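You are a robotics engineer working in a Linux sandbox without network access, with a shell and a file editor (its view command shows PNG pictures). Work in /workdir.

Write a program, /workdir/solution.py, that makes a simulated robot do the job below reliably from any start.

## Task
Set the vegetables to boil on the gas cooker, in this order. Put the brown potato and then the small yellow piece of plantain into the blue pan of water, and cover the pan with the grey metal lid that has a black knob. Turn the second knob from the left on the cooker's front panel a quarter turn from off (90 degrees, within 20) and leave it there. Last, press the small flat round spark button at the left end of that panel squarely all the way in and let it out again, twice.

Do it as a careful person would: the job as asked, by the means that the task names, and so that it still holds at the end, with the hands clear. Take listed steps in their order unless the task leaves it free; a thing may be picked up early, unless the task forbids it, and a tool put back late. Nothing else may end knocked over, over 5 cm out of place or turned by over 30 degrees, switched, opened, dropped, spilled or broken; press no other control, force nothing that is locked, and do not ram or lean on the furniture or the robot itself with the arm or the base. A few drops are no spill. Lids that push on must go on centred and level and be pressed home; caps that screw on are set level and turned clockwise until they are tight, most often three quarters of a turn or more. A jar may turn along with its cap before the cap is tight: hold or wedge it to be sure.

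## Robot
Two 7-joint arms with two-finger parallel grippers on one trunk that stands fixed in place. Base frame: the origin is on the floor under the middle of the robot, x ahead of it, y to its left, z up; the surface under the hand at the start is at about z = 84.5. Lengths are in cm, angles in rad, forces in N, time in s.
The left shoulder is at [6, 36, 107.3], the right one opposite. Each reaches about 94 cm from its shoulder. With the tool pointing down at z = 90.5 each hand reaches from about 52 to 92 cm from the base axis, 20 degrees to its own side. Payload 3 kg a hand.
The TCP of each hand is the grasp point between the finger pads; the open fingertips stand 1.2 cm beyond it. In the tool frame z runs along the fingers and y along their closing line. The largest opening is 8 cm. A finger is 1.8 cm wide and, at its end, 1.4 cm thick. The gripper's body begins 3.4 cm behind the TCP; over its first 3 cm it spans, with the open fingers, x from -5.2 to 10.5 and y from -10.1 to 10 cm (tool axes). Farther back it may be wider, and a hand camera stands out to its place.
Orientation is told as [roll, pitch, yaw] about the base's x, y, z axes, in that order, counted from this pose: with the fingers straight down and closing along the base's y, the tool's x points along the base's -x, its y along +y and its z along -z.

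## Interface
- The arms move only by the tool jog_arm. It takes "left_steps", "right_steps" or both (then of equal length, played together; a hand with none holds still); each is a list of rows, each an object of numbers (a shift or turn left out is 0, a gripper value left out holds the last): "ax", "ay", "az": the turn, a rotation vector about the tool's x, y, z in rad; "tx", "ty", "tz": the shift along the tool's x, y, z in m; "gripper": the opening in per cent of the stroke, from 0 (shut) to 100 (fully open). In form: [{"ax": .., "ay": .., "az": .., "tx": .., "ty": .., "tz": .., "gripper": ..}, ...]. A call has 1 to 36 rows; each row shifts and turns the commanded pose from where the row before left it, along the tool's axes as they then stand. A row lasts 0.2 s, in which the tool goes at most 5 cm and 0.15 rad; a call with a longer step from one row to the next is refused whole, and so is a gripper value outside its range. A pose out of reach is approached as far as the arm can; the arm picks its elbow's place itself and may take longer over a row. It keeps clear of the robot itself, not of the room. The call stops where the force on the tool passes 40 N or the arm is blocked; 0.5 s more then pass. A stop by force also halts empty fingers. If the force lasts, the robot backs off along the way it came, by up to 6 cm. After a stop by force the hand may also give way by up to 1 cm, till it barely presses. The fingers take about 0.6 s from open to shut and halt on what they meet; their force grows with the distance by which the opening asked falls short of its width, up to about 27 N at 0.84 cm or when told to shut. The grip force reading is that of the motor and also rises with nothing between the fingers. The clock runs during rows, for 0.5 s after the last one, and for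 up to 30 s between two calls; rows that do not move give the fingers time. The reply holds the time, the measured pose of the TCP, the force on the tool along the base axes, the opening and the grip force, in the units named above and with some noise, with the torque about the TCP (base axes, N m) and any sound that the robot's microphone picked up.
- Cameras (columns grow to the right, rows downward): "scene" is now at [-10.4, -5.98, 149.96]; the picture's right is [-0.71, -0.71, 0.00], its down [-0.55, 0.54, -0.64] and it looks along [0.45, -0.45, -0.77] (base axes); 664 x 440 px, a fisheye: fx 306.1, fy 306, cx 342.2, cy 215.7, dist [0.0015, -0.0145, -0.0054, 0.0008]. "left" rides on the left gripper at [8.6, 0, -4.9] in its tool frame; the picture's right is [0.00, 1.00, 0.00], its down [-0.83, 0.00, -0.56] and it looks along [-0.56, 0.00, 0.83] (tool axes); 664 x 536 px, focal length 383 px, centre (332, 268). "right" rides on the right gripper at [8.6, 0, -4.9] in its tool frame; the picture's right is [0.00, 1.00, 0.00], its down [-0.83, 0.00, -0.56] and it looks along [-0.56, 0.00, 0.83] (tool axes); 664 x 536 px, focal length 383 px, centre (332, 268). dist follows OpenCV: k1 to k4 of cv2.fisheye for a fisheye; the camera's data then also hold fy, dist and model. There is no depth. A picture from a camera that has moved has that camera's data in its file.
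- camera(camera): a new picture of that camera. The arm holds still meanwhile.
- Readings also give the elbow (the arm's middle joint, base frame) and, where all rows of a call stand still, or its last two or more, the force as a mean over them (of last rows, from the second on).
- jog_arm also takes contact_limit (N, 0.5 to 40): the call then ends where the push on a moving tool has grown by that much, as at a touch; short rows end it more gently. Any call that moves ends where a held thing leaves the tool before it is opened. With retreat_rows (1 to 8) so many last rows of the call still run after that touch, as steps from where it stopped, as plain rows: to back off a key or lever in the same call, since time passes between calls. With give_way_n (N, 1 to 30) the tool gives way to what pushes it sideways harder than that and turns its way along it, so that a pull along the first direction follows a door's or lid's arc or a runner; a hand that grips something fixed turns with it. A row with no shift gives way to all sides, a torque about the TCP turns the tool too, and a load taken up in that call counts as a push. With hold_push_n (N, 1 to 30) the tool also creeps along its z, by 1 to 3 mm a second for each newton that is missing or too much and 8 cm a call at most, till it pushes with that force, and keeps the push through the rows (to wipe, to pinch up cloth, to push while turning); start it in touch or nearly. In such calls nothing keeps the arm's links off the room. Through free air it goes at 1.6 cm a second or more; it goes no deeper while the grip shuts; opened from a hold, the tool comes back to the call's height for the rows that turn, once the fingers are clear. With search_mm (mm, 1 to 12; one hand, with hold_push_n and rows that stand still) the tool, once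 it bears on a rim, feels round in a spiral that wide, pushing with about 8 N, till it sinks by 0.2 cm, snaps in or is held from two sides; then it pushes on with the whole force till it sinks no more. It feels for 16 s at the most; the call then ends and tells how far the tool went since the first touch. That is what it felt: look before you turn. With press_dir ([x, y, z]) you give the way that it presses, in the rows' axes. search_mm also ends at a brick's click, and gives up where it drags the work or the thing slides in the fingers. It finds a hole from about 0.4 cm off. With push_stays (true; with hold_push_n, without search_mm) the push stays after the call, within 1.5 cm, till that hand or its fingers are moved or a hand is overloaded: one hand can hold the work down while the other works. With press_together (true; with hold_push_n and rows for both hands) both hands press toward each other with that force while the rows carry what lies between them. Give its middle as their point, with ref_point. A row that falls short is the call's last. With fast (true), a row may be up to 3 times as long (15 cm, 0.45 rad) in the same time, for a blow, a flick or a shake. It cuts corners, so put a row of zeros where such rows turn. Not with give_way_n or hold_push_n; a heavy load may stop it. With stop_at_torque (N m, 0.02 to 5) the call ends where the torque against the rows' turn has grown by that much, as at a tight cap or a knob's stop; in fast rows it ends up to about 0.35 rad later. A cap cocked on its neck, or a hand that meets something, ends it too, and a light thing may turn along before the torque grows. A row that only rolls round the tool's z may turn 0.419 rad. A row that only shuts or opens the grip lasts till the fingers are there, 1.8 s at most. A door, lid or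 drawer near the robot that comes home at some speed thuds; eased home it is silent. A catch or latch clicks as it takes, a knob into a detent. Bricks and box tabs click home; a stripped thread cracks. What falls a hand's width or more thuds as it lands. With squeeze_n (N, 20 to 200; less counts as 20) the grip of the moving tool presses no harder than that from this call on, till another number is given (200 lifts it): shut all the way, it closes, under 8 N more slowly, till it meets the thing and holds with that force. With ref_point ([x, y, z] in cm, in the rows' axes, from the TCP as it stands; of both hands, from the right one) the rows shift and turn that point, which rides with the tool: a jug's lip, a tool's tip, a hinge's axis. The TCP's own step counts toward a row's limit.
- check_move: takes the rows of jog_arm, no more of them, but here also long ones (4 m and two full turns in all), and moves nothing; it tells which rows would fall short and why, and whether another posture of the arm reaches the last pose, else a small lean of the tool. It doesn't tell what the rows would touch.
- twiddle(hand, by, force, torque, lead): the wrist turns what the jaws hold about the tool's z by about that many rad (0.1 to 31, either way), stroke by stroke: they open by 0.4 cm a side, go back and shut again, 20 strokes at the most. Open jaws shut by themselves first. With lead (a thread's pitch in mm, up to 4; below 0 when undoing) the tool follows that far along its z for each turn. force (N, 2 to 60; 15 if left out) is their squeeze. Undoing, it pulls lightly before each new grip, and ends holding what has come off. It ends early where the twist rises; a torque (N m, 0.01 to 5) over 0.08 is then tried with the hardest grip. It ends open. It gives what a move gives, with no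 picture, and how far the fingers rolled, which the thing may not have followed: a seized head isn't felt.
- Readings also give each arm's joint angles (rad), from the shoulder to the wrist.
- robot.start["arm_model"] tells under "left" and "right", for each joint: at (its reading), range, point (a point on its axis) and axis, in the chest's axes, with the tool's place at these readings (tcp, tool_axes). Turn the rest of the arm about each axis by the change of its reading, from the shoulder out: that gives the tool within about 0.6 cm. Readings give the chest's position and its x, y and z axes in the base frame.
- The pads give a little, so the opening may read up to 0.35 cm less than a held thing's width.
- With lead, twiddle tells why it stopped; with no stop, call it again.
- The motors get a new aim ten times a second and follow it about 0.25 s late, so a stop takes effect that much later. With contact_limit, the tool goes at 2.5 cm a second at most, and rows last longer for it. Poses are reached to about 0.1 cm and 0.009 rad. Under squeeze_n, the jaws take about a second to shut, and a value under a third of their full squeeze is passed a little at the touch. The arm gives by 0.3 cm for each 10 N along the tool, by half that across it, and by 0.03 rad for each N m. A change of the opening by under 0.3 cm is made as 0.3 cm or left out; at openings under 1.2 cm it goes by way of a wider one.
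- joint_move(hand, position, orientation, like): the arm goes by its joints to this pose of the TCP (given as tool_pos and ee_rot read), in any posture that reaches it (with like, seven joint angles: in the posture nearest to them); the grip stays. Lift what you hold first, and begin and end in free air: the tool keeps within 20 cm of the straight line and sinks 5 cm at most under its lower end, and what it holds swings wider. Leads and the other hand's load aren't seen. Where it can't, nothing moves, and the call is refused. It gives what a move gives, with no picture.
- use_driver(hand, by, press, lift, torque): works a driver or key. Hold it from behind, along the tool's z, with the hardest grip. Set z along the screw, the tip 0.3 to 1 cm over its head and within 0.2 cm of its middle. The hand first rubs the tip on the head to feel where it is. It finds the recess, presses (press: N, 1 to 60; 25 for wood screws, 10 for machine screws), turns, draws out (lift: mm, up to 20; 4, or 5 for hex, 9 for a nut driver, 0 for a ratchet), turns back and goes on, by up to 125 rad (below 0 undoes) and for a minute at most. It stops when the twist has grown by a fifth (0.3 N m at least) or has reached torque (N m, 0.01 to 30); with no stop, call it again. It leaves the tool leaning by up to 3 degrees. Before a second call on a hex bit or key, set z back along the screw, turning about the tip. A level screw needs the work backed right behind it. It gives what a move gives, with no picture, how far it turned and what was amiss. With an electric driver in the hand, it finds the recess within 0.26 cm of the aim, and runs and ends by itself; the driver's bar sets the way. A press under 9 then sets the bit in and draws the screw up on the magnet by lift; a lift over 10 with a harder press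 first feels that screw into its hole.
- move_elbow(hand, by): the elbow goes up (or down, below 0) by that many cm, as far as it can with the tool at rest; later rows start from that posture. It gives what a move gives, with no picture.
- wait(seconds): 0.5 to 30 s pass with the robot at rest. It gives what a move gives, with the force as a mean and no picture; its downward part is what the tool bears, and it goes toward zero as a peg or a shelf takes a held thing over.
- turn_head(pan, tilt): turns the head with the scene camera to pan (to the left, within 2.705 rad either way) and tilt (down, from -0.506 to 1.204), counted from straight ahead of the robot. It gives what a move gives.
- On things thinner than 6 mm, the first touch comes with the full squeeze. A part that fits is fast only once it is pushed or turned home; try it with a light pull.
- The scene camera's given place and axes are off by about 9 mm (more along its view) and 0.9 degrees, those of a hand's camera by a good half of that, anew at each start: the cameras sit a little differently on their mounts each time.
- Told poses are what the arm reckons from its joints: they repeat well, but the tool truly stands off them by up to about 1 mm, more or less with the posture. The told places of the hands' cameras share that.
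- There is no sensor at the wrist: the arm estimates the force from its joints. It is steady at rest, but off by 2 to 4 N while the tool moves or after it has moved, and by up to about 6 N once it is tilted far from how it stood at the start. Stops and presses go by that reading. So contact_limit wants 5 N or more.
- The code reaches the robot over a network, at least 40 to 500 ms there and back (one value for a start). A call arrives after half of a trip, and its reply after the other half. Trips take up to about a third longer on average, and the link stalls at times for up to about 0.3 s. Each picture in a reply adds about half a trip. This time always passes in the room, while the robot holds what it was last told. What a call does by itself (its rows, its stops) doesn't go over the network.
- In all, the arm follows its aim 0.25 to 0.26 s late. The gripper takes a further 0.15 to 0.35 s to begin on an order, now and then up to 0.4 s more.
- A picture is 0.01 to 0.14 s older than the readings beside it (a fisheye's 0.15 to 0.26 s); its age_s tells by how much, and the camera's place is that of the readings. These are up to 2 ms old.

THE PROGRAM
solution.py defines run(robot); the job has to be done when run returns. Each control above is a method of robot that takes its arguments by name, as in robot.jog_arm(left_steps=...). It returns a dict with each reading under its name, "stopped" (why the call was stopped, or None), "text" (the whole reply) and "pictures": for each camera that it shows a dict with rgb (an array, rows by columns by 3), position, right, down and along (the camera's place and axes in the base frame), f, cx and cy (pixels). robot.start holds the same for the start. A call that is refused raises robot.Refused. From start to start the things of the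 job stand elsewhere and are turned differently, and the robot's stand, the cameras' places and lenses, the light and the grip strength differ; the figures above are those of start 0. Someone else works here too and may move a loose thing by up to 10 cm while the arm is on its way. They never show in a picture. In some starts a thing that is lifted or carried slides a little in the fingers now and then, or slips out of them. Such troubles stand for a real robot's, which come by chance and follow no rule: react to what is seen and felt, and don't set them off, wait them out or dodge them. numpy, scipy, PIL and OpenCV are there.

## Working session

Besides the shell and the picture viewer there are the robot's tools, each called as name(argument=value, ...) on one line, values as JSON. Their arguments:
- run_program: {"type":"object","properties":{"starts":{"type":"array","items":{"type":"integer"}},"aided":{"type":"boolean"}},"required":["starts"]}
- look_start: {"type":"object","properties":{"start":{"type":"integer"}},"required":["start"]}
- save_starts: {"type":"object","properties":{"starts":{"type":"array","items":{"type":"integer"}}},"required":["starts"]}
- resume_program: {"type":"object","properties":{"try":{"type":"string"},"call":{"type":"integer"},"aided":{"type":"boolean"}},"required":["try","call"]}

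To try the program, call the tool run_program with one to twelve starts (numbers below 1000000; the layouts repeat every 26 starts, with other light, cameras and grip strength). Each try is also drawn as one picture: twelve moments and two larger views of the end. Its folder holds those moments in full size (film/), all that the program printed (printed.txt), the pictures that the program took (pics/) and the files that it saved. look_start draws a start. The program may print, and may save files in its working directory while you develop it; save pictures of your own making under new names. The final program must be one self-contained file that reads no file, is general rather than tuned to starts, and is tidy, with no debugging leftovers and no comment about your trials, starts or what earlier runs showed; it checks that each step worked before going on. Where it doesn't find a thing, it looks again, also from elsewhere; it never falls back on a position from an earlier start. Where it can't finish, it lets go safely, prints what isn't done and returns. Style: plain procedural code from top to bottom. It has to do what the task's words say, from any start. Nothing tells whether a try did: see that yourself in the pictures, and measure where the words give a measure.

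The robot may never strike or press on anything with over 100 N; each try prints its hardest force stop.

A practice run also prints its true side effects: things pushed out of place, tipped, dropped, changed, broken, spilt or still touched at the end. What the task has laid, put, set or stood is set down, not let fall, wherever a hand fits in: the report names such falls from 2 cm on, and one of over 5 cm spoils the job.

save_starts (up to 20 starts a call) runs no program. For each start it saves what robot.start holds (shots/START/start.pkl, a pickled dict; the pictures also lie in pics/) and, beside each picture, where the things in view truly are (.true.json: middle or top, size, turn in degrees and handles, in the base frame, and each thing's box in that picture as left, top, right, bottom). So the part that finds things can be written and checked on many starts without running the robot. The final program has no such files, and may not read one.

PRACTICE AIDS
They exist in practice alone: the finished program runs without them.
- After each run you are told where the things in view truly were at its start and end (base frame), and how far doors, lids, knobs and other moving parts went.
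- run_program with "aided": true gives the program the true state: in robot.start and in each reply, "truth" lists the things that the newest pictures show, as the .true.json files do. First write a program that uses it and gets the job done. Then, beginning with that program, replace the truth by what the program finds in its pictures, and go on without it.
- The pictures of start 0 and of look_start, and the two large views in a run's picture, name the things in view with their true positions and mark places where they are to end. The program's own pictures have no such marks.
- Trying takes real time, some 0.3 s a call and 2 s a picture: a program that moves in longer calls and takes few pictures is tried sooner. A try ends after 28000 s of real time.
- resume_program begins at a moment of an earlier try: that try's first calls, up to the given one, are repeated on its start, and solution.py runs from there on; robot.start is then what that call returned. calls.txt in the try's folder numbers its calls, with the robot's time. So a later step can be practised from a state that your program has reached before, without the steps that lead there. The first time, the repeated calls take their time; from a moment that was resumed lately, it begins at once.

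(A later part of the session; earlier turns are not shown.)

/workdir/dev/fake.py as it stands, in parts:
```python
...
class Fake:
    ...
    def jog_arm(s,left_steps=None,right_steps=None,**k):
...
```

```bash
cd /workdir/dev; cat src/d1_cam.py src/d2_hob.py src/d3_things.py
```

```text
# ---------------------------------------------------------------- the hands' cameras

CAMERA_PLACE = np.array([8.6, 0.0, -4.9])     # in the tool's frame, as are its right, down and along
CAMERA_AXES = np.array([(0.0, 1.0, 0.0), (-0.8269, 0.0, -0.5623), (-0.5623, 0.0, 0.8269)]).T
MOUNT_PLAY = np.array([0.3, 0.3, 0.6, 0.006, 0.006, 0.006])

# Two outer edges of an open finger's black tip, from end to end in the tool's frame.
FINGER_EDGES = np.array([((0.88, 4.98, 0.65), (0.88, 4.98, -0.65)), ((0.65, 4.78, -0.62), (-0.55, 4.78, -0.62))])


def remounted(picture, position, axes, mount):
    """The picture as taken from a camera pose that is shifted and turned a little in its own axes."""
    return dict(picture, position=position + axes @ mount[:3], axes=axes @ turn(mount[3:]))


def project(picture, points):
    """The columns and rows at which points show; far outside the picture for points behind the camera."""
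    local = (points - picture["position"]) @ picture["axes"]
    slopes = np.where(local[..., 2:] > 1, local[..., :2] / np.maximum(local[..., 2:], 1), 50)
    return picture["f"] * slopes + [picture["cx"] - 0.5, picture["cy"] - 0.5]


def sight_lines(picture, pixels):
    slopes = (pixels - np.array([picture["cx"] - 0.5, picture["cy"] - 0.5])) / picture["f"]
    return np.concatenate([slopes, np.ones_like(slopes[..., :1])], -1) @ picture["axes"].T


def on_level(picture, lines, z):
    """Where lines of sight meet a height; very far off for those that don't go down."""
    return picture["position"] + lines * (z - picture["position"][2]) / np.minimum(lines[..., 2:], -1e-3)


def level_grid(middle, half, step):
    """A square table of points round a middle, with x along its rows and y along its columns."""
    offsets = np.arange(-half, half + step / 2, step)
    return middle + np.stack([*np.meshgrid(offsets, offsets), np.zeros((len(offsets),) * 2)], -1)


def values_at(image, pixels):
    """An image's values at a table of columns and rows, with NaN outside it."""
    return cv2.remap(image, pixels.astype(np.float32), None, cv2.INTER_LINEAR, borderValue=(np.nan,) * 4)


def steepest_rise(profiles, offsets):
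    """For each row of values: the offset at which it rises most steeply, and that slope."""
    slopes = gaussian_filter1d(np.nan_to_num(np.gradient(profiles, offsets, axis=1)), 2, axis=1)
    return offsets[slopes.argmax(1)], slopes.max(1)


def camera_mount(picture):
    """How a hand's camera is shifted and turned on its mount, from the open fingers in its picture."""
    grey = gaussian_filter(picture["rgb"].mean(2, dtype=np.float32), 0.7)
    edges = np.array([np.linspace(*edge * [1, side, 1], 40)[::side] for side in (-1, 1) for edge in FINGER_EDGES])
    points, ahead = edges.reshape(-1, 3), np.gradient(edges, axis=1).reshape(-1, 3)

    def outline(mount, shifts=0.0):
        view = remounted(picture, CAMERA_PLACE, CAMERA_AXES, mount)
        pixels = project(view, points - shifts)
        return pixels, unit(project(view, points - shifts + ahead) - pixels)[..., ::-1] * [1, -1]

    shifts = np.array(list(itertools.product(*[np.arange(-1.2, 1.21, 0.1)] * 2, np.arange(-2.4, 2.41, 0.2))))
    pixels, normals = outline(np.zeros(6), (shifts @ CAMERA_AXES.T)[:, None])
    contrast = values_at(grey, pixels + 4 * normals) - values_at(grey, pixels - 4 * normals)
    mount = np.r_[shifts[np.nan_to_num(np.clip(contrast, -50, 80), nan=30).mean(1).argmax()], 0, 0, 0]
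    for span in (8, 3):
        pixels, normals = outline(mount)
        offsets = np.arange(-span, span + 0.1, 0.2)
        found, slope = steepest_rise(values_at(grey, pixels[:, None] + offsets[:, None] * normals[:, None]), offsets)
        seen = pixels + found[:, None] * normals
        mount = least_squares(lambda x: np.r_[dot(seen - outline(x)[0], normals)[slope > 10] / 0.4, x / MOUNT_PLAY],
                              mount, loss="soft_l1", x_scale=MOUNT_PLAY).x
    return mount


def develop(picture, mount, opening=OPEN):
    """Adds the camera's true pose to a picture, and its red, green and blue on a scale of ratios of light."""
    smooth = cv2.GaussianBlur(picture["rgb"].astype(np.float32), (0, 0), 0.8)
    tones = np.log((smooth + 6) / (280 - smooth))
    fingers = round(170 + 21 * (OPEN - opening))
    tones[385:, :fingers] = tones[385:, -fingers:] = np.nan
    axes = np.stack([picture["right"], picture["down"], picture["along"]], 1)
    return remounted(dict(picture, tones=tones), np.array(picture["position"]), axes, mount)


def snap(world, hand):
    picture, mounts = world["robot"].camera(camera=hand)["pictures"][hand], world["mounts"][hand]
    if finger_gap(world, hand) > OPEN - 0.05 and len(mounts) < 7:
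        mounts.append(camera_mount(picture))
    return develop(picture, np.median(mounts, axis=0), finger_gap(world, hand))
# ---------------------------------------------------------------- seeing the cooker

HOB = np.array([29.85, -5.3, 87.35])          # the middle of the pan supports
KNOB, BUTTON = np.array([0.0, 0.0, 79.8]), np.array([0.4, 15.3, 79.7])
PANEL_IN, PANEL_UP, PANEL_LEFT = np.array([(0.976, 0.0, -0.22), (0.22, 0.0, 0.976), (0.0, 1.0, 0.0)])
KNOB_STEP, KNOB_TOP, MARK_RADIUS = 8.0, 1.75, 1.21


def support_bars():
    """The black bars of the pan supports, as pairs of level points from the hob's middle."""
    bars = []
    for burner in itertools.product((-11.45, 11.45), (-11.75, 11.75)):
        for u, v in itertools.product((-1, 0, 1), repeat=2):
            rim = np.array([u * (10.8 if u * burner[0] > 0 else 11.45), v * 10.9])
            if u and v:
                bars += [(burner + rim, burner + rim * share) for share in ((0.37, 0.37), (0, 1), (1, 0))]
            elif u or v:
                bars.append((burner + rim, burner + rim * 0.21))
    return np.array(bars)


def match_hob(picture, middle, half, step, yaws):
    """The best match of the pan supports round a place, facing the robot: its score, middle and yaw."""
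    grid = level_grid(at_height(middle, HOB[2]), half + 33, step)
    light = values_at(picture["tones"].mean(2), project(picture, grid))
    disc = cv2.getStructuringElement(cv2.MORPH_ELLIPSE, (int(0.8 / step) * 2 + 1,) * 2)
    ridges = np.minimum(cv2.morphologyEx(np.nan_to_num(light), cv2.MORPH_BLACKHAT, disc), 0.6) * np.isfinite(light)
    size, matches = round(33 / step), []
    places = grid[size:-size, size:-size]
    for yaw in yaws:
        pattern = np.zeros((2 * size + 1,) * 2, np.uint8)
        bars = (support_bars() @ turn(yaw * UP)[:2, :2].T / step + size) * 16
        cv2.polylines(pattern, np.round(bars).astype(np.int32), False, 255, 1, cv2.LINE_AA, shift=4)
        pattern = gaussian_filter(pattern / np.float32(255), 0.3 / step)
        pattern -= gaussian_filter(pattern, 1.0 / step)
        scores = cv2.matchTemplate(ridges, pattern / np.maximum(pattern, 0).sum(), cv2.TM_CCORR)
        scores *= unit(places[..., :2]) @ heading(yaw)[:2] > 0.6
        matches.append((scores.max(), places.reshape(-1, 3)[scores.argmax()], yaw))
    return max(matches, key=lambda match: match[0])


def find_hob(picture):
    """How well a picture shows the hob, with the origin and the axes that it gives to the cooker's frame."""
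    _, middle, yaw = match_hob(picture, picture["position"], 85, 0.4, np.radians(np.arange(-90, 90, 2)))
    score, middle, yaw = match_hob(picture, middle, 1.5, 0.1, yaw + np.radians(np.arange(-2, 2, 0.25)))
    return score, middle - turn(yaw * UP) @ HOB, turn(yaw * UP)


def red_mark(world, picture, top):
    """The column and row of the red mark near the middle of a knob's top, or None."""
    pixels = project(picture, to_base(world, top + level_grid(0, 3.2, 0.04)[..., :2] @ [PANEL_LEFT, PANEL_UP]))
    red, green, blue = np.moveaxis(values_at(np.log(picture["rgb"] + np.float32(6)), pixels), -1, 0)
    redness = cv2.morphologyEx(np.nan_to_num(red - np.maximum(green, blue)), cv2.MORPH_TOPHAT, np.ones((13, 13)))
    redness = gaussian_filter(redness, 1.5)
    patches = label(redness > redness.max() / 2)[0]
    mark = patches == patches.flat[redness.argmax()]
    return pixels[mark].mean(0) if redness.max() > 0.2 and 60 < mark.sum() < 280 else None


def read_panel(world, picture):
    """Sets the cooker's frame right by the first and third knobs; gives the second one's angle, or None."""
    tops = KNOB - KNOB_TOP * PANEL_IN + KNOB_STEP * np.outer((1, -1, 0), PANEL_LEFT)
    marks = [red_mark(world, picture, top) for top in tops]
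    if any(mark is None for mark in marks):
        return None

    def frame(x):
        return dict(origin=to_base(world, x[:3]), axes=world["axes"] @ turn(x[3] * UP))

    def misfits(x):
        pointers = np.array([PANEL_UP, PANEL_UP, np.cos(x[4]) * PANEL_UP - np.sin(x[4]) * PANEL_LEFT])
        return np.r_[(project(picture, to_base(frame(x), tops + MARK_RADIUS * pointers)) - marks).ravel(), 4 * x[2]]

    fit = least_squares(misfits, [0, 0, 0, 0, np.pi / 3])
    if np.abs(fit.fun).max() > 4:
        return None
    world.update(frame(fit.x * [1, 1, 0, 1, 1]))
    return fit.x[4]
# ---------------------------------------------------------------- seeing the loose things

PAN_RADIUS, PAN_RIM, LID_KNOB_RISE = 6.9, 96.1, 4.1
WIDTH = {"potato": 5.6, "plantain": 3.7, "lid": 3.2}       # the lid is known by its knob

# The height of a thing's middle on a worktop, a radius within it, one beyond it and its least contrast in tint.
LOOKS = {"potato": (91.2, 1.6, 5.4, 0.3), "plantain": (89.9, 0.9, 3.1, 0.6), "lid": (91.7, 0.9, 2.5, 1.2)}
RISE = {"potato": 0.7, "plantain": -0.2, "lid": 0.1}        # of a thing's middle over that of its outlines
AROUND = heading(np.linspace(0, 2 * np.pi, 72, endpoint=False))


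def tint(world, picture, name):
    """An image that is high where a picture has the colour of a thing; the orange floor is blanked."""
    red, green, blue = np.moveaxis(picture["tones"], -1, 0)
    if name == "lid":
        return -(red + green + blue) / 3
    lines = sight_lines(picture, np.moveaxis(np.indices(red.shape)[::-1], 0, -1))
    counter, hob = (to_cooker(world, on_level(picture, lines, z)) for z in (COUNTER_TOP, 84))
    worktop = (counter[..., 0] > -1) & (counter[..., 1] > 27) | (hob[..., 0] > 3) & (np.abs(hob[..., 1] + 5) < 24)
    if name == "plantain":
        return np.minimum(green - blue, 0.75 * (red - blue)) * worktop
    return (red - blue) * (worktop & (green - (red + blue) / 2 < 0.25))


def view_grid(picture, z, step):
    """The points of a level table that show in a picture, with their columns and rows."""
    aim = on_level(picture, picture["axes"][:, 2], z)
    grid = level_grid(aim, min(1.1 * np.linalg.norm(aim - picture["position"]), 50), step)
    return grid, project(picture, grid)


def glimpse(world, picture, name, near=None):
    """The place over a worktop where a patch of a thing's colour and size stands out most, or None.

    If a place is given, patches count the more the nearer they are to it.
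    """
    height, inner, outer, least = LOOKS[name]
    grid, pixels = view_grid(picture, height if near is None else near[2], 0.25)
    scale = picture["f"] / np.linalg.norm(grid - picture["position"], axis=-1, keepdims=True)
    image = cv2.GaussianBlur(tint(world, picture, name), (0, 0), 1.5)
    inside, outside = (np.array([values_at(image, pixels + radius * scale * way[:2]) for way in AROUND[::4]])
                       for radius in (inner, outer))
    contrasts = np.sort(np.minimum(inside - outside, 1.8), axis=0)
    scores = np.nan_to_num(contrasts[1:5].mean(0) - 0.1 * np.ptp(inside, axis=0)) * np.isfinite(contrasts[10])
    local = to_cooker(world, grid)
    scores *= (scores > least) & (box_distance(local * [1, 1, 0.5], WORKTOPS) < 0) & (box_distance(local, FURNITURE) > 0)
    if near is not None:
        scores /= 10 + np.linalg.norm(grid - near, axis=-1)
    return grid.reshape(-1, 3)[scores.argmax()] if scores.any() else None


def sight(world, picture, name, near):
    """Where a thing's middle shows at the height of a place, with its outline if all of it shows; or None."""
    place = glimpse(world, picture, name, near)
    if place is None:
        return None
    image, (_, inner, outer, _) = tint(world, picture, name), LOOKS[name]
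    radii = np.arange(inner, outer, 0.03)
    for _ in range(2):
        line = unit(place - picture["position"])
        across = unit(np.cross(picture["axes"][:, 1], line))
        ways = AROUND[:, :2] @ np.array([across, np.cross(line, across)])
        profiles = values_at(image, project(picture, place + radii[:, None] * ways[:, None]))
        if np.isnan(profiles[:, len(radii) // 2]).any():
            return dict(place=place, outline=None, eye=picture["position"])
        low, high = np.nanpercentile(profiles[:, -8:], 70), np.percentile(profiles[:, :4], 15)
        within = np.clip((profiles - low) / (high - low), 0.3, 0.7)
        extent = median_filter(steepest_rise(-within, radii)[0], 5, mode="wrap")
        middle = 2 / 3 * extent ** 3 @ ways / (extent ** 2).sum()
        place = on_level(picture, place + middle - picture["position"], near[2])
    return dict(place=place, outline=extent[:, None] * ways - middle, eye=picture["position"])


def widths_and_slants(place, sightings):
    """A thing's width along each level heading, and how far from opposite the fingers would touch it there."""
    rises, spans = [], []
    for seen in sightings:
        line = seen["place"] - seen["eye"]
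        rises.append(-AROUND @ line / line[2])
        outline = seen["outline"] * (place[2] - seen["eye"][2]) / line[2]
        spans.append(np.ptp(outline @ unit(AROUND + rises[-1][:, None] * UP).T, axis=0))
    spans, rise = gaussian_filter1d(spans, 2, mode="wrap"), np.mean(rises, axis=0)
    upward = ((rises - rise) * spans).sum(0) / ((rises - rise) ** 2).sum(0)
    widths = spans.mean(0) - upward * rise
    sideways = (np.roll(widths, 1) - np.roll(widths, -1)) * len(AROUND) / (4 * np.pi)
    return widths, np.hypot(upward, sideways) / widths


def measure(name, sightings):
    """A thing's place, and the heading to close along if that matters, from three sightings that agree; or None."""
    eyes = np.array([seen["eye"] for seen in sightings])
    lines = unit(np.array([seen["place"] for seen in sightings]) - eyes)
    across = np.eye(3) - lines[:, :, None] * lines[:, None]
    place = np.linalg.solve(across.sum(0), np.einsum("nij,nj->i", across, eyes))
    misfit = np.linalg.norm(np.cross(lines, place - eyes), axis=1).max()
    widths, slants = widths_and_slants(place, sightings)
    if misfit > 0.7 or not 85 < place[2] < 103 or not 0.65 < widths.min() / WIDTH[name] < 1.3:
        return None
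    closing = None
    if name == "potato":
        closing = 2 * np.pi * (slants + 0.15 * widths).argmin() / len(AROUND)
    elif name == "plantain" and widths.min() < WIDTH[name] - 0.35:
        closing = 2 * np.pi * widths.argmin() / len(AROUND) + np.pi / 2
    return dict(place=place + RISE[name] * UP, closing=closing)


def pan_rim(picture):
    """The middle of the pan's blue rim, or None where it doesn't show."""
    grid, pixels = view_grid(picture, PAN_RIM, 0.15)
    blue = picture["tones"][..., 2] - picture["tones"][..., 0]
    level = np.nan_to_num(np.clip(values_at(blue, pixels), 0, 0.6))
    rings = (cv2.dilate(level, np.ones((3, 3))), PAN_RADIUS + 0.1), (-level, PAN_RADIUS - 0.7)
    scores = sum(np.roll(image, -np.round(radius / 0.15 * way[1::-1]).astype(int), (0, 1))
                 for way in AROUND[::2] for image, radius in rings)
    place = grid.reshape(-1, 3)[scores.argmax()]
    radii = PAN_RADIUS + np.arange(-0.9, 0.7, 0.02)
    extent, slope = steepest_rise(values_at(blue, project(picture, place + radii[:, None] * AROUND[:, None])), radii)
    edge = (place + extent[:, None] * AROUND)[:, :2]
    fit = least_squares(lambda x: np.where(slope > 0.8, np.linalg.norm(edge - x, axis=1) - PAN_RADIUS, 1), place[:2],
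                        loss="cauchy", f_scale=0.1)
    return at_height(fit.x, PAN_RIM) if (np.abs(fit.fun) < 0.2).sum() > 26 else None


def pan_handle(pictures, rim):
    """The heading of the pan's handle: a bright stem and then a black bar."""
    ways = heading(np.radians(np.arange(0, 360, 2.0)))[:, None]
    spine, scores = rim - 0.8 * UP + np.arange(8.5, 20, 0.5)[:, None] * ways, 0
    for picture in pictures:
        light = np.array([values_at(picture["tones"].mean(2), project(picture, spine + side * np.cross(UP, ways)))
                          for side in (-1.6, -0.7, 0, 0.7, 1.6)])
        contrasts = np.minimum(light[0], light[4]) - light[1:4].mean(0)
        contrasts[:, :4] = light[1:4, :, :2].max((0, 2))[:, None] - light[1:4, :, 4:8].mean(0) - 0.5
        scores += np.nan_to_num(np.clip(contrasts, -0.6, 1.0)).sum(1)
    return ways[gaussian_filter1d(scores, 1, mode="wrap").argmax(), 0]


def plantain_in_hand(world, hand):
    position, axes = tool_pose(world, hand)
    picture = snap(world, hand)
    pixels = project(picture, position + level_grid(0, 0.7, 0.1) @ picture["axes"].T + 0.8 * axes[:, 2])
    red, green, blue = np.median(values_at(picture["tones"], pixels), axis=(0, 1))
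    return green - blue > 0.8 and green - (red + blue) / 2 > 0.1
```

```bash
cd /workdir/dev; cat src/z_debug.py src/x_exp8.py mk.sh; cat fake.py; cat /workdir/runs/049_start36/printed.txt | head -40
```

```text
import pickle, sys, time, traceback
_plain_run = run
_DEBUG = {"shots": [], "log": None, "world": None, "skip": set()}
def _say(*a):
    if _DEBUG["log"] is None: _DEBUG["log"] = open("log.txt", "w")
    print(*a, file=_DEBUG["log"], flush=True)
def _stack():
    return ">".join(f.name for f in traceback.extract_stack() if f.filename.endswith("solution.py") and not f.name.startswith(("_", "<")) and f.name not in ("run", "call", "traced"))
class _Spy:
    def __init__(self, robot): self._r = robot; self.start = robot.start; self.Refused = robot.Refused; self.n = 0; self.h = "left"
    def __getattr__(self, name):
        def call(**k):
            w = _DEBUG["world"]
            try: r = getattr(self._r, name)(**k)
            except self.Refused as e: _say("  REFUSED", name, _stack(), e, k.get("hand"), np.round(k.get("like", 0), 2).tolist(), [joints(w, h).round(2).tolist() for h in HANDS]); raise
            self.n += 1
            if name == "camera":
                c = k["camera"]; p = r["pictures"][c]
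                state = {x: w.get(x) for x in ("origin", "axes", "mounts")}; state["things"] = {n: dict(t) for n, t in w["things"].items()}
                _DEBUG["shots"].append(dict(n=self.n, tag=_stack(), hand=c, pic={x: y for x, y in p.items() if x != "rgb"}, png=cv2.imencode(".png", p["rgb"])[1], truth=r.get("truth"), state=state,
                                            r={x: y for x, y in w["readings"].items() if x not in ("pictures", "truth", "text")}))
                _say(self.n, "pic", len(_DEBUG["shots"]) - 1, c, _stack())
            else:
                h = k.get("hand") or ("left" if "left_steps" in k else "right" if "right_steps" in k else self.h); self.h = h
                heard = [l for l in r["text"].split("\n") if l.startswith("heard")]
                tcp = np.round(to_cooker(w, np.array(r[h + "_tool_pos"])), 1).tolist() if "origin" in w else r[h + "_tool_pos"]
                _say(self.n, "t%.0f" % r["time"], name[:5], h[0], _stack().split(">", 1)[-1], tcp, "w", r[h + "_gripper_width"], r[h + "_grip_force"], "F", r[h + "_contact_force"], *heard, "STOP " + r["stopped"][:110] if r["stopped"] else "")
            return r
        return call
def _trace(name):
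    f = globals()[name]
    def traced(*a, **k):
        t = time.process_time(); out = f(*a, **k); w = _DEBUG["world"]
        def short(x):
            if isinstance(x, dict): return {n: short(v) for n, v in x.items() if n in ("hand", "cost", "total", "place", "closing", "score", "misfit", "firm", "potato", "plantain")}
            if isinstance(x, (list, tuple)): return [short(v) for v in x]
            if isinstance(x, np.ndarray) and x.shape == (3,) and x[2] > 50 and "origin" in w: return np.round(to_cooker(w, x), 2).tolist()
            if isinstance(x, np.ndarray): return np.round(x, 2).tolist()
            return round(float(x), 2) if isinstance(x, (float, np.floating)) else x
        _say("   =", name, *[x for x in a if isinstance(x, str)], "->", short(out), "cpu %.1f" % (time.process_time() - t)); return out
    globals()[name] = traced
for _n in "reach measure glimpse sight still_there pan_rim pan_handle read_panel plantain_in_hand find_hob".split():
    if _n in globals(): _trace(_n)
_plain_survey = survey
def survey(world):
    _DEBUG["world"] = world; _plain_survey(world); _say("   = origin", world["origin"], np.degrees(np.arctan2(world["axes"][1, 0], world["axes"][0, 0])))
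def run(robot):
    try: _plain_run(_Spy(robot))
    finally:
        start = {k: v for k, v in robot.start.items()}
        pickle.dump(dict(shots=_DEBUG["shots"], start=start), open("data.pkl", "wb"))
class _Done(Exception): pass
def close_gently(world, H):
    robot = world["robot"]
    def rd(r): return f"{r[H+'_gripper_width']}/{r[H+'_grip_force']}" + ("!" if r["stopped"] else "")
    def jog(rows, **k): return robot.jog_arm(**{H + "_steps": rows}, **k)
    def g(w): return {"gripper": w / 8 * 100}
    line = [H, "pitch %.0f" % np.degrees(np.arcsin(tool_pose(world, H)[1][2, 0]))]
    for ask in (3.2, 3.2, 3.2, 3.2, 3.0, 3.0, 3.2, 0):
        t = jog([g(6)])["time"]
        if ask == 0: break
        r = jog([g(ask)]); line.append(f"{ask}: {r['time']-t:.1f}s {rd(r)} ({rd(robot.wait(seconds=1.0))});")
    print(*line)
    raise _Done
def run(robot):
    world = {"robot": robot, "readings": robot.start, "random": np.random.default_rng(0),
             "mounts": {hand: [] for hand in HANDS}, "things": {}, "in pan": {}, "parked": set(), "held": None}
    ways = lambda world, name: vegetable_grips(world, name, HANDS)
    try:
        survey(world)
        for _ in range(4):
            locate(world, "plantain", ways)
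            take(world, "plantain", ways(world, "plantain"))
    except _Done: pass
#!/bin/bash
cd /workdir/dev/src
out=/workdir/solution.py
for f in "$@"; do cat $f; echo; echo; done | cat -s > /dev/null
python - "$@" <<'P'
import sys
open('/workdir/solution.py','w').write("\n\n\n".join(open(f).read().strip("\n") for f in sys.argv[1:])+"\n")
P
python -m pyflakes $out 2>/dev/null || python -m py_compile $out
"""Kinematic stand-in for testing the planner and the job logic with stubbed vision."""
import lib, geo, numpy as np, sys, time, pickle
from scipy.spatial.transform import Rotation
m=lib.build('a_kin.py','b_plan.py','c_move.py','d1_cam.py','d2_hob.py','d3_things.py','e_ways.py','g_job.py')
class Refused(Exception): pass
class Fake:
    Refused=Refused
    def __init__(s,n,seed=None):
        st,T,(o,R)=geo.load(n); s.w=dict(origin=o,axes=R)
        s.q={h:np.array(st[h+'_joint angles']) for h in m.HANDS}; s.gap={h:8.0 for h in m.HANDS}
        L={k:m.to_cooker(s.w,np.array(T[v]['centre'])) for k,v in (('potato','potato'),('plantain','fried plantain piece')) if v in T}
        s.closing=np.radians(T['potato']['yaw']+97) if 'potato' in T else 0.3
        rng=np.random.default_rng(seed or 0)
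        if seed or len(L)<2:
            while True:
                L={'potato':np.array([rng.uniform(4,39),rng.uniform(30,44),91.2]),'plantain':np.array([rng.uniform(3,39),rng.uniform(29,45),89.9])}
                if m.apart(*L.values())>8: break
            s.closing=rng.uniform(0,6.28)
        if seed:
            s.w['origin']=o+np.r_[rng.uniform(-1.5,1.5,2),0]; s.w['axes']=R@m.turn(m.UP*rng.uniform(-.03,.03))
        L['pan']=np.array([18.5,6.3,96.1]); L['lid']=np.array([26,-17.3,91.7])
        s.things={k:m.to_base(s.w,v) for k,v in L.items()}; s.local=L
        s.held=None; s.knob=0; s.clicks=0; s.calls=0; s.events=[]; s.down=False; s.onknob=None; s.worst=(99,None); s.joint=0
        s.start=s.reply()
    def pose(s,h): o,a=m.link_frames(h,s.q[h]); return o[0,7],a[0,7]
    def reply(s,stopped=None,text=''):
        r=dict(stopped=stopped,text=text); s.calls+=1
        for h in m.HANDS:
            p,a=s.pose(h); r[h+'_tool_pos']=p.tolist(); r[h+'_ee_rot']=Rotation.from_matrix(a@m.TOOL_DOWN).as_euler('xyz').tolist()
            r[h+'_joint angles']=s.q[h].tolist(); r[h+'_gripper_width']=s.gap[h]; r[h+'_grip_force']=7.0 if s.held else 0; r[h+'_contact_force']=[0,0,0]
        return r
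    def check(s,h,qs):
        w=dict(s.w,things={n:dict(place=np.array([500,0,90.])) for n in m.SHAPES},held=None,readings=s.reply()); w['in pan']={}; s.calls-=1
        c=m.clearance(w,h,qs,opening=None).min()
        if c<s.worst[0]: s.worst=(round(c,1),h,[f.name for f in __import__('traceback').extract_stack()][3:-2])
    def joint_move(s,hand,position,orientation,like):
        like=np.array(like); qs=np.linspace(s.q[hand],like,12); s.joint+=1
        g=(m.arm_distance(m.arm_balls(hand,qs)[0],m.OTHER[hand],s.q[m.OTHER[hand]])-m.RADII).min()
        if g<0: s.events.append('refused'); raise Refused('no way')
        s.check(hand,qs); s.q[hand]=like; s.carry(hand); return s.reply()
    def carry(s,h):
        if s.held and s.held[0]==h: s.things[s.held[1]]=s.pose(h)[0]+s.held[2]
    def wait(s,seconds): return s.reply()
    def jog_arm(s,left_steps=None,right_steps=None,**k):
        h='left' if left_steps else 'right'; p,a=s.pose(h); text=''; qs=[s.q[h]]; stop=None
        for row in left_steps or right_steps:
            if 'gripper' in row:
                want=row['gripper']*8/100
                if want<s.gap[h] and not s.held:
                    for n,w in m.WIDTH.items():
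                        if np.linalg.norm(s.things[n]-p)<2 and want<w: s.held=(h,n,s.things[n]-p); want=w
                    if np.linalg.norm(m.to_cooker(s.w,p)-m.KNOB)<3 and want<1: s.onknob=a; want=1.0
                elif s.held and s.held[0]==h and want>s.gap[h]:
                    n=s.held[1]; s.held=None
                    if n!='lid': s.things[n][2]=m.LOOKS[n][0]
                elif s.onknob is not None and want>s.gap[h]:
                    s.knob+=m.turn_between(s.onknob,a)@(s.w['axes']@m.PANEL_IN); s.onknob=None
                s.gap[h]=want; continue
            p=p+a@np.array([row.get(x,0) for x in ('tx','ty','tz')])*100; a=a@m.turn([row.get(x,0) for x in ('ax','ay','az')])
            s.q[h]=np.clip(m.follow(h,s.q[h][None],[(p,a),(p,a)])[0][-1,0],m.LOW,m.HIGH); qs.append(s.q[h]); s.carry(h)
            if s.held and s.held[1]=='lid' and m.apart(s.things['lid'],s.things['pan'])<1 and s.things['lid'][2]<100.3: stop='contact'; break
            d=m.to_cooker(s.w,p+1.2*a[:,2])-m.BUTTON; down=np.linalg.norm(d)<1.5 and d@m.PANEL_IN>0.13
            if down and not s.down: s.clicks+=1; text='heard: click'
            s.down=down
        s.check(h,np.array(qs)); return s.reply(stop,text)
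def stub(F):
    def cam(h): p,a=F.pose(h); return dict(position=p+a@m.CAMERA_PLACE,axes=a@m.CAMERA_AXES,f=383,cx=332,cy=268,hand=h)
    def shows(pic,x): c=m.project(pic,x); return 20<c[0]<640 and 20<c[1]<510
    m.snap=lambda w,h: cam(h); m.first_pictures=lambda w: (cam(h) for h in m.HANDS)
    m.find_hob=lambda p:(0.25,F.w['origin'],F.w['axes'])
    m.glimpse=lambda w,p,n,z=None: F.things[n].copy() if shows(p,F.things[n]) else None
    m.pan_rim=lambda p: F.things['pan'].copy() if shows(p,F.things['pan']) or m.apart(p['position'],F.things['pan'])<14 else None
    m.pan_handle=lambda ps,rim: -F.w['axes'][:,1]
    m.sight=lambda w,p,n,near: dict(place=F.things[n].copy(),outline=1,eye=p['position']) if shows(p,F.things[n]) else None
    m.measure=lambda n,ss: dict(place=F.things[n].copy(),closing=F.closing if n=='potato' else None)
    m.plantain_in_hand=lambda w,h: bool(F.held); m.read_panel=lambda w,p: F.knob
    if not hasattr(m,'plain_reach'): m.plain_reach=m.reach
    def reach(w,ways,**fit):
        r=m.plain_reach(w,ways,**fit); who=[f.name for f in __import__('traceback').extract_stack()][-5:-1]
        if r is None: F.events.append('None:'+'>'.join(who[-3:]))
        elif who[-1] in ('take','lower_into_pan','turn_knob','press_button'): F.costs.append(f"{who[-1][:4]}{r['hand'][0]}{r['total']:.0f}")
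        return r
    m.reach=reach; F.costs=[]
def trial(n,seed=None):
    F=Fake(n,seed); stub(F); t=time.process_time()
    import io,contextlib; out=io.StringIO()
    with contextlib.redirect_stdout(out): m.run(F)
    print(n,seed,'OK' if 'All steps' in out.getvalue() else out.getvalue()[:60],'calls',F.calls,'j',F.joint,'cpu %.0f'%(time.process_time()-t),*F.costs,F.events,F.worst[0],flush=True)
    return F
if __name__=='__main__':
    for a in sys.argv[1:]:
        n,_,seed=a.partition(':'); trial(int(n),int(seed) if seed else None)
right pitch 0 3.2: 1.5s 3.22/32.4 (3.18/0.3); 3.2: 1.5s 3.18/0.4 (3.18/0.5); 3.2: 1.7s 3.22/0.1 (3.22/0.4); 3.2: 5.9s 3.22/0.3 (3.22/0.2); 3.0: 2.0s 2.66/22.3! (3.03/0.3); 3.0: 1.7s 2.89/3.8 (2.89/3.9); 3.2: 1.5s 3.18/0.0 (3.18/0.0);
```

```bash
cd /workdir/runs; for d in 049_*; do echo $d; cat $d/printed.txt | head -3; done; ls 049_start36; grep -h "close_gently" 028_*/log.txt 029_*/log.txt 027_*/log.txt | cut -c1-170
```

```text
049_start104
right pitch 0 3.2: 1.4s 3.43/5.8 (3.43/6.1); 3.2: 1.5s 3.43/6.5 (3.43/6.5); 3.2: 1.3s 3.43/6.5 (3.43/6.4); 3.2: 2.0s 3.43/6.9 (3.43/7.0); 3.0: 2.1s 3.35/11.6 (3.35/11.4); 3.0: 1.8s 3.35/11.7 (3.35/11.2); 3.2: 1.3s 3.43/6.6 (3.43/6.5);
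049_start16
left pitch -0 3.2: 1.9s 3.36/6.4 (3.36/6.9); 3.2: 1.7s 3.35/7.5 (3.35/6.7); 3.2: 1.9s 3.35/6.7 (3.35/7.1); 3.2: 2.4s 3.35/6.3 (3.35/6.4); 3.0: 1.9s 3.16/5.7 (3.16/6.5); 3.0: 1.7s 3.16/7.4 (3.16/7.1); 3.2: 1.2s 3.28/2.9 (3.29/3.7);
049_start36
right pitch 0 3.2: 1.5s 3.22/32.4 (3.18/0.3); 3.2: 1.5s 3.18/0.4 (3.18/0.5); 3.2: 1.7s 3.22/0.1 (3.22/0.4); 3.2: 5.9s 3.22/0.3 (3.22/0.2); 3.0: 2.0s 2.66/22.3! (3.03/0.3); 3.0: 1.7s 2.89/3.8 (2.89/3.9); 3.2: 1.5s 3.18/0.0 (3.18/0.0);
049_start42
left pitch 0 3.2: 1.3s 3.37/5.6 (3.37/6.2); 3.2: 1.3s 3.34/6.9 (3.34/6.2); 3.2: 1.5s 3.39/5.3 (3.39/5.7); 3.2: 1.4s 3.34/6.2 (3.34/6.4); 3.0: 1.4s 3.19/8.9 (3.19/8.6); 3.0: 1.4s 3.21/8.5 (3.21/7.9); 3.2: 1.3s 3.32/4.2 (3.32/3.5);
049_start52
right pitch 0 3.2: 1.3s 3.41/6.6 (3.41/7.1); 3.2: 1.3s 3.41/6.3 (3.41/6.1); 3.2: 1.3s 3.41/6.1 (3.41/5.8); 3.2: 1.2s 3.41/6.8 (3.41/6.4); 3.0: 2.0s 3.32/11.6 (3.32/12.5); 3.0: 2.0s 3.32/12.0 (3.32/11.8); 3.2: 1.3s 3.41/5.8 (3.41/6.2);
049_start68
left pitch -0 3.2: 1.8s 3.36/8.9 (3.36/8.9); 3.2: 1.4s 3.36/8.6 (3.36/8.9); 3.2: 1.3s 3.38/9.0 (3.36/8.7); 3.2: 1.3s 3.38/8.4 (3.38/8.8); 3.0: 2.0s 3.26/11.6 (3.26/11.9); 3.0: 2.0s 3.22/12.1 (3.22/12.3); 3.2: 2.1s 3.32/5.9 (3.32/6.2);
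049_start78
right pitch -0 3.2: 2.2s 3.41/5.9 (3.41/6.4); 3.2: 1.4s 3.35/9.0 (3.38/7.3); 3.2: 1.3s 3.38/9.1 (3.38/8.9); 3.2: 1.4s 3.41/8.9 (3.38/8.9); 3.0: 1.9s 3.32/12.5 (3.32/12.6); 3.0: 2.0s 3.32/11.7 (3.32/12.1); 3.2: 2.2s 3.38/8.0 (3.38/7.8);
049_start9
left pitch -0 3.2: 2.1s 3.42/7.2 (3.42/7.2); 3.2: 1.5s 3.42/7.3 (3.42/7.9); 3.2: 2.6s 3.42/7.3 (3.42/7.5); 3.2: 2.0s 3.42/7.2 (3.42/7.4); 3.0: 2.2s 3.36/11.0 (3.36/11.0); 3.0: 2.0s 3.31/12.0 (3.31/11.8); 3.2: 1.5s 3.39/7.6 (3.39/6.8);
calls.txt
film
film.png
pics
printed.txt
solution.py
62 t89 jog_a r take>close_gently>set_fingers [3.6, 40.7, 90.9] w 3.43 6.6 F [0.5, -0.8, -0.2] 
63 t91 wait r take>close_gently [3.6, 40.7, 90.9] w 3.43 6.6 F [0.6, -1.1, -0.2] 
67 t100 jog_a r take>close_gently>set_fingers [16.6, 29.2, 90.9] w 3.42 8.0 F [0.3, 1.4, 0.8] 
68 t101 wait r take>close_gently [16.6, 29.2, 90.9] w 3.42 7.7 F [0.2, 1.4, 0.6] 
73 t125 jog_a l take>close_gently>set_fingers [18.3, 34.3, 91.1] w 3.4 6.1 F [-0.5, -0.9, 0.0] 
74 t126 wait l take>close_gently [18.3, 34.3, 91.1] w 3.4 6.4 F [-0.5, -0.7, 0.0] 
72 t107 jog_a r take>close_gently>set_fingers [24.3, 34.1, 90.8] w 3.41 7.4 F [0.2, 0.8, 0.8] 
73 t108 wait r take>close_gently [24.3, 34.1, 90.8] w 3.41 7.2 F [0.2, 0.7, 0.9] 
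66 t114 jog_a l take>close_gently>set_fingers [5.2, 37.6, 91.1] w 3.38 7.8 F [0.3, 1.0, -1.1] 
67 t116 wait l take>close_gently [5.2, 37.6, 91.1] w 3.38 8.2 F [0.3, 0.9, -1.1] 
75 t113 jog_a l take>close_gently>set_fingers [37.2, 40.5, 91.1] w 3.39 6.7 F [-1.1, -0.7, -0.5] 
76 t114 wait l take>close_gently [37.2, 40.5, 91.1] w 3.39 6.5 F [-1.1, -0.7, -0.6] 
67 t94 jog_a r take>close_gently>set_fingers [12.9, 30.1, 90.8] w 3.42 7.2 F [0.9, 0.6, 1.4] 
68 t96 wait r take>close_gently [12.9, 30.1, 90.8] w 3.42 7.6 F [0.8, 0.7, 1.3] 
89 t132 jog_a r take>close_gently>set_fingers [11.8, 38.5, 90.7] w 3.14 0.6 F [-2.3, -0.5, 0.5] STOP stopped in row 1 (right hand): the held thing left the tool; the comm
90 t133 wait r take>close_gently [11.8, 38.5, 90.7] w 3.18 2.3 F [-2.5, -0.1, 0.4] 
69 t93 jog_a r take>close_gently>set_fingers [4.0, 41.2, 90.9] w 3.42 6.4 F [-1.2, -0.8, 0.2] 
70 t95 wait r take>close_gently [4.0, 41.2, 90.9] w 3.42 6.1 F [-1.6, -0.6, -0.1] 
65 t118 jog_a r take>close_gently>set_fingers [34.4, 41.8, 90.9] w 3.37 9.1 F [-0.1, 1.4, 2.3] 
66 t119 wait r take>close_gently [34.4, 41.8, 90.9] w 3.37 9.5 F [0.0, 1.3, 2.3] 
78 t121 jog_a r take>close_gently>set_fingers [14.4, 37.8, 90.7] w 3.39 7.0 F [-0.3, 0.8, -1.0] 
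79 t123 wait r take>close_gently [14.4, 37.8, 90.7] w 3.39 7.3 F [-0.5, 0.7, -1.0] 
107 t204 jog_a r take>close_gently>set_fingers [14.2, 39.3, 90.9] w 3.39 7.9 F [-1.1, 0.4, -1.0] 
108 t206 wait r take>close_gently [14.2, 39.3, 90.9] w 3.39 7.2 F [-1.0, 0.3, -0.9] 
59 t88 jog_a r take>close_gently>set_fingers [3.5, 40.7, 91.0] w 3.43 6.1 F [0.2, -1.7, 0.0] 
60 t89 wait r take>close_gently [3.5, 40.7, 91.0] w 3.43 7.1 F [-0.1, -1.7, -0.1] 
69 t128 jog_a l take>close_gently>set_fingers [18.4, 34.2, 91.0] w 3.4 7.8 F [-0.2, -0.3, 0.1] 
70 t129 wait l take>close_gently [18.4, 34.2, 91.0] w 3.4 8.1 F [0.1, 0.0, 0.3] 
```

```bash
cd /workdir/runs; grep -il twiddle */calls.txt | head; cat 049_start36/calls.txt | tail -30 | cut -c1-200
```

```text
15 33.0 s jog_arm
16 33.4 s camera
17 38.1 s jog_arm
18 38.5 s camera
19 41.0 s jog_arm
20 42.3 s jog_arm
21 42.7 s camera
22 46.4 s jog_arm
23 47.5 s jog_arm
24 49.0 s jog_arm
25 50.9 s wait
26 52.4 s jog_arm
27 53.9 s jog_arm
28 55.8 s wait
29 57.2 s jog_arm
30 58.9 s jog_arm
31 60.9 s wait
32 62.3 s jog_arm
33 68.2 s jog_arm
34 70.1 s wait
35 71.8 s jog_arm
36 73.8 s jog_arm
37 75.7 s wait
38 77.2 s jog_arm
39 78.9 s jog_arm
40 80.8 s wait
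41 82.2 s jog_arm
42 83.7 s jog_arm
43 85.6 s wait
44 87.3 s jog_arm
```

```bash
cd /workdir/dev; cat src/x_exp7.py; for r in 030 031 032 033 034 035 036 037 038 039 040 041 042 043 044 045 046 047 048; do d=$(ls -d /workdir/runs/${r}_*); echo "$(basename $d): $(grep -c squeeze_n $d/solution.py) $(head -c 330 $d/printed.txt | tr '\n' '|')"; done
```

```text
def run(robot):
    world = {"robot": robot, "readings": robot.start, "random": np.random.default_rng(0), "things": {}, "in pan": {}, "parked": {"right"}, "held": None}
    world["origin"] = np.array([35.2, -47.5, 0]); world["axes"] = turn(UP * np.radians(-45))
    np.set_printoptions(precision=2, suppress=True)
    q0 = joints(world, "left"); goal = np.array([0.12, 1.52, 1.12, 1.81, 2.7, 0.88, -0.99])
    def go(q):
        origins, axes = link_frames("left", q)
        try:
            note(world, robot.joint_move(hand="left", position=origins[0, 7].tolist(), orientation=Rotation.from_matrix(axes[0, 7] @ TOOL_DOWN).as_euler("xyz").tolist(), like=q.tolist())); return True
        except robot.Refused as e: return False
    rng = np.random.default_rng(1)
    T = [np.array([0.46, 0.56, -0.03, 1.9, 0.26, 0.75, -0.13])] + [q0 + (goal - q0) * 0.25 * rng.uniform() + rng.normal(size=7) * 0.15 for _ in range(26)]
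    for q in T:
        line = np.linspace(q0, q, 12); c = clearance(world, "left", line)
        if c.min() < 1.5: continue
        ok = go(q); B = arm_balls("left", line)[0]
        other = arm_balls("right", joints(world, "right"))[0][0]
        print("ok " if ok else "NO ", q, to_cooker(world, link_frames("left", q)[0][0, 7]).round(), "c %.1f end %.1f" % (c.min(), c[-1]), "furn %.1f" % (box_distance(to_cooker(world, B), FURNITURE) - RADII).min(),
              "other %.1f" % (cdist(B.reshape(-1, 3), other) - RADII - np.tile(RADII, 12)[:, None]).min(), "trunk %.1f" % (np.minimum(box_distance(B, TRUNK), slab_distance(B, FEET)) - RADII)[:, MOVING].min())
        if ok and not go(q0): print("no way back"); return
030_start16: 0 2.0s 3.14/0.9! (3.18/2.3)|
031_start16: 0 2.0s 4.19/0.2! (3.22/1.4)|
033_start16: 0 1.8s 3.32/6.6; 1.9s 3.33/5.8; 2.0s 3.33/5.7; 1.9s 3.35/5.6; 1.9s 3.32/6.2; 1.8s 3.32/6.4; 2.2s 3.33/6.0; 1.0s 3.28/8.9; 1.9s 3.32/6.4; 1.9s 3.32/6.0; 1.9s 3.32/5.9; 1.9s 3.33/5.8; 1.9s 3.35/6.2; 1.9s 3.3/7.1; 1.9s 3.33/5.9; 1.9s 3.36/4.9; 1.9s 3.35/5.3; 2.0s 3.33/5.8; 2.0s 3.33/6.2; 1.2s 3.28/8.7; 1.9s 3.35/5.8; 1.9s 3.35/5.4; 2
034_start16: 0 3.3 1.4s 3.28/13.5 (3.28/14.4); 1.0s 3.28/14.1 (3.28/13.6); 1.1s 3.28/13.5 (3.28/13.9); 1.1s 3.28/13.8 (3.28/13.8)|3.2 1.6s 3.28/16.1 (3.28/16.8); 1.6s 3.28/16.2 (3.28/16.3); 1.7s 3.28/15.8 (3.28/16.3); 1.9s 3.28/15.7 (3.28/16.3)|3.15 1.9s 3.28/16.2 (3.28/16.4); 1.9s 3.28/16.3 (3.28/16.1); 1.9s 3.28/16.1 (3.28/15.9); 1.9s 3.28/1
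035_start0: 0 2.9: 2.0s 3.33/13.4 (3.33/13.5); 2.9: 1.9s 3.33/12.7 (3.33/12.9); 2.9: 1.8s 3.33/13.0 (3.33/12.9)|
036_start0: 0 3.1: 1.4s 3.39/8.4 (3.39/8.6); 3.0: 1.2s 3.36/9.8 (3.36/10.0); 2.8: 1.2s 3.33/14.6 (3.33/14.5); 2.8: 1.8s 3.29/15.4 (3.29/15.8); 2.75: 1.9s 3.29/15.7 (3.29/15.0); 2.7: 2.0s 3.25/15.7 (3.25/16.1); 2.65: 1.9s 3.25/16.2 (3.25/15.9); 2.6: 1.8s 3.18/17.0 (3.18/15.9)|
037_start16: 0 3.0: 1.9s 3.16/6.4 (3.16/6.8); 3.0: 1.2s 3.16/7.5 (3.16/6.6); 3.0: 1.9s 3.16/7.3 (3.16/7.4); 3.0: 1.7s 3.16/7.0 (3.16/7.3); 3.0: 1.2s 3.16/7.0 (3.16/7.0); 3.0: 1.7s 3.16/7.2 (3.16/7.0); 3.0: 1.3s 3.16/6.8 (3.16/6.9); 3.0: 1.3s 3.16/7.3 (3.16/6.7); 3.0: 1.7s 3.16/7.6 (3.16/6.9); 3.0: 1.1s 3.16/6.8 (3.16/6.7)|
038_start0: 0 3.5: 3.57/2.6; 3.4: 3.53/3.2; 3.3: 3.5/4.6; 3.45: 3.22/19.8!; 3.35: 3.43/2.4; 3.5: 3.39/3.2; 3.4: 3.46/2.5; 3.3: 3.39/3.9; 3.45: 3.5/0.7; 3.35: 3.08/19.7!|
039_start16: 0 (0, 0.6) None 3.25/11.6 3.19/7.6|(0.3, 0.6) None 3.18/8.1 3.21/6.8|(-0.3, 0.6) None 3.22/6.4 3.23/9.2|(0, 1.0) None 3.16/6.9 3.19/8.1|(0.3, 1.0) None 3.19/5.1 3.14/8.6|(-0.3, 1.0) None 3.12/8.9 3.18/6.3|(0, 1.3) None 3.21/6.0 3.19/6.7|(0, 0.3) None 3.21/4.6 3.21/5.4|(0.3, 0.3) None 3.18/5.9 3.19/6.1|(0.6, 0.6) stopped in row 3 (
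040_start0: 0 None [63.19, -16.88, 90.62] [0.003, 0.798, 1.352]|None [63.1, -17.19, 90.32] [1.0, -1.6, -3.1]|3.2 3.43/6.3 [1.0, -1.5, -2.9]|3.2 3.43/7.3 [0.9, -1.7, -3.0]|3.05 3.39/10.2 [0.5, -1.4, -2.8]|3.05 3.39/9.9 [0.6, -1.8, -2.7]|3.05 3.39/10.1 [0.7, -1.4, -3.0]|3.05 3.39/9.7 [0.7, -1.5, -2.8]|3.2 3.43/6.8 [0.9, -1.7, -2.9]|
041_start16: 0 (0, 1.0) None 2.86/15.7! 3.23/0.0 3.23/0.0|
042_start0: 0 6.0 3.2 1.4s 3.43/6.8 1.8s 3.43/6.9 1.2s 3.43/5.6 1.2s 3.43/6.9|5.0 3.2 1.2s 3.43/7.0 1.4s 3.43/6.2 1.2s 3.43/6.1 1.2s 3.43/6.9|4.2 3.2 1.2s 3.43/6.9 1.4s 3.43/7.0 1.0s 3.43/7.6 1.2s 3.43/6.3|3.9 3.2 1.0s 3.43/7.7 1.2s 3.43/6.9 1.2s 3.43/7.2 1.2s 3.43/6.3|6.0 3.1 1.2s 3.39/9.3 1.4s 3.39/8.6 1.2s 3.39/7.8 1.2s 3.39/8.7|5.0 3.1 1.
043_start16: 0 3.9 3.3 1.0s 3.37/7.9 1.8s 3.43/5.7 1.9s 3.4/6.7 1.9s 3.44/4.8|4.2 3.3 0.9s 3.44/5.2 1.7s 3.43/5.7 1.7s 3.42/6.0 1.9s 3.44/5.0|5.0 3.3 2.0s 3.44/4.4 1.1s 3.44/5.2 1.8s 3.44/8.2 2.1s 3.44/4.9|6.0 3.3 1.7s 3.43/5.3 1.9s 3.42/5.7 1.8s 3.42/5.6 1.9s 3.43/5.0|3.9 3.25 1.8s 3.39/6.7 1.0s 3.35/8.0 1.9s 3.39/5.5 1.8s 3.39/5.9|4.2 3.25 1
044_start16: 0 1.6s 3.32/6.3 1.7s 3.32/6.2 2.2s 3.32/6.0 1.1s 3.28/10.5 1.2s 3.3/6.3 1.9s 3.32/5.7 2.1s 3.32/6.4 1.3s 3.3/6.5|ht_joint angles: [0.728, 1.295, -0.012, 0.721, 0.026, 0.33, -3.161]|right_elbow: [30.43, -14.3, 107.99]|right joints allow a turn about the tool's z of: [5.585, -0.524]|chest position: [0.01, -0.0, 107.29]|chest axes: [
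045_start16: 0 4.0 0: 1.2s 3.37/8.3; 0.1: 1.9s 3.39/6.4; -0.1: 1.9s 3.37/6.8; 0.2: 1.7s 3.39/5.2; -0.2: 2.3s 3.26/0.8!;|
046_start0: 0 3.45 1.0s 3.39/0.1 (0.1); 1.0s 3.39/0.0 (0.0); 1.2s 3.39/0.1 (0.2)|3.4 1.2s 3.39/0.0 (0.1); 1.0s 3.39/0.0 (0.0); 1.2s 3.39/0.0 (0.0)|3.35 1.2s 3.39/0.1 (0.1); 1.2s 3.39/0.0 (0.0); 1.0s 3.39/0.0 (0.1)|3.3 1.4s 3.29/11.4 (11.5); 1.4s 3.29/11.6 (11.9); 1.4s 3.29/12.1 (11.8)|3.25 1.4s 3.25/26.3! (26.0); 1.5s 3.25/26.1! (26.0); 1.5s 
047_start16: 0 2.1 3.29/3.4!; KICK 1.5 2.95/9.0; 1.7 2.95/8.8; 1.8 2.95/8.9; 1.9 2.95/9.1; 1.9 2.94/10.1; 1.9 2.95/8.9; 1.8 2.95/9.3; 1.7 2.93/9.8; 1.8 2.95/8.7; 1.8 2.95/9.2; 1.8 2.93/10.6; 1.7 2.95/8.2; 1.7 2.93/10.7; 1.7 2.94/9.4; 1.6 2.93/9.8; 1.9 2.94/7.8; 1.9 2.95/7.5; 1.9 2.94/8.9; 1.0 2.9/11.3; 1.1 2.93/9.1; 2.0 2.93/9.1; 1.9 2.93/8.9;
048_start16: 0 8.0 1.3 3.25/10.5 3.22/0.5 3.22/0.4; 1.5 3.21/0.7 3.21/0.8 3.21/0.5; 1.2 3.21/0.1 3.21/0.3 3.21/0.4; 1.3 3.21/0.5 3.21/0.5 3.21/0.0; 1.4 3.21/0.9 3.21/0.3 3.21/1.1; 1.2 3.21/0.4 3.21/0.6 3.21/0.3;|6.0 1.3 3.22/0.4 3.22/0.1 3.22/0.3; 1.3 3.23/0.4 3.23/0.8 3.23/0.6; 1.2 3.23/0.3 3.23/0.4 3.23/0.8; 1.3 3.25/0.1 3.25/0.3 3.25/0.2; 1
```

```bash
cd /workdir/dev; cat > src/x_exp9.py <<'E'
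import os, fcntl, time, numpy as np
def run(robot):
    try:
        with open("/workdir/dev/queue.txt", "r+") as f:
            fcntl.flock(f, fcntl.LOCK_EX); L = f.read().split("\n"); v = L[0]; f.seek(0); f.truncate(); f.write("\n".join(L[1:]))
    except Exception as e:
        print("no queue", e); return
    H = "right" if robot.start["right_gripper_width"] < 7 else "left"
    def rd(r): return f"{r[H+'_gripper_width']}/{r[H+'_grip_force']}" + ("!" if r["stopped"] else "")
    T = [robot.start["time"]]; out = [v, "=>"]
    def log(r): out.append(f"{r['time']-T[0]:.1f}s {rd(r)};"); T[0] = r["time"]; return r
    def row(w): return {"gripper": w / 8 * 100}
    def g(*ws, **k): return log(robot.jog_arm(**{H + "_steps": [row(w) if w is not None else {} for w in ws]}, **k))
    def wait(s=1.0): return log(robot.wait(seconds=s))
    def tw(**k):
        r = log(robot.twiddle(hand=H, **k)); out.append(r["text"][:300].replace("\n", "|")); return r
    def sleep(s): time.sleep(s)
    exec(v, locals())
    print(*out)
E
cp src/x_exp9.py /workdir/solution.py
cat > queue.txt <<'E'
g(3.2); wait(); g(6); g(3.2); wait()
sleep(0.13); g(3.2); wait(); g(6); g(3.2); wait()
g(3.2, squeeze_n=20); wait(); g(6); g(3.2); wait()
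tw(by=-0.1, force=4, lead=-0.5); wait(); g(6); g(3.2); wait()
E
```

```text
(no output)
```

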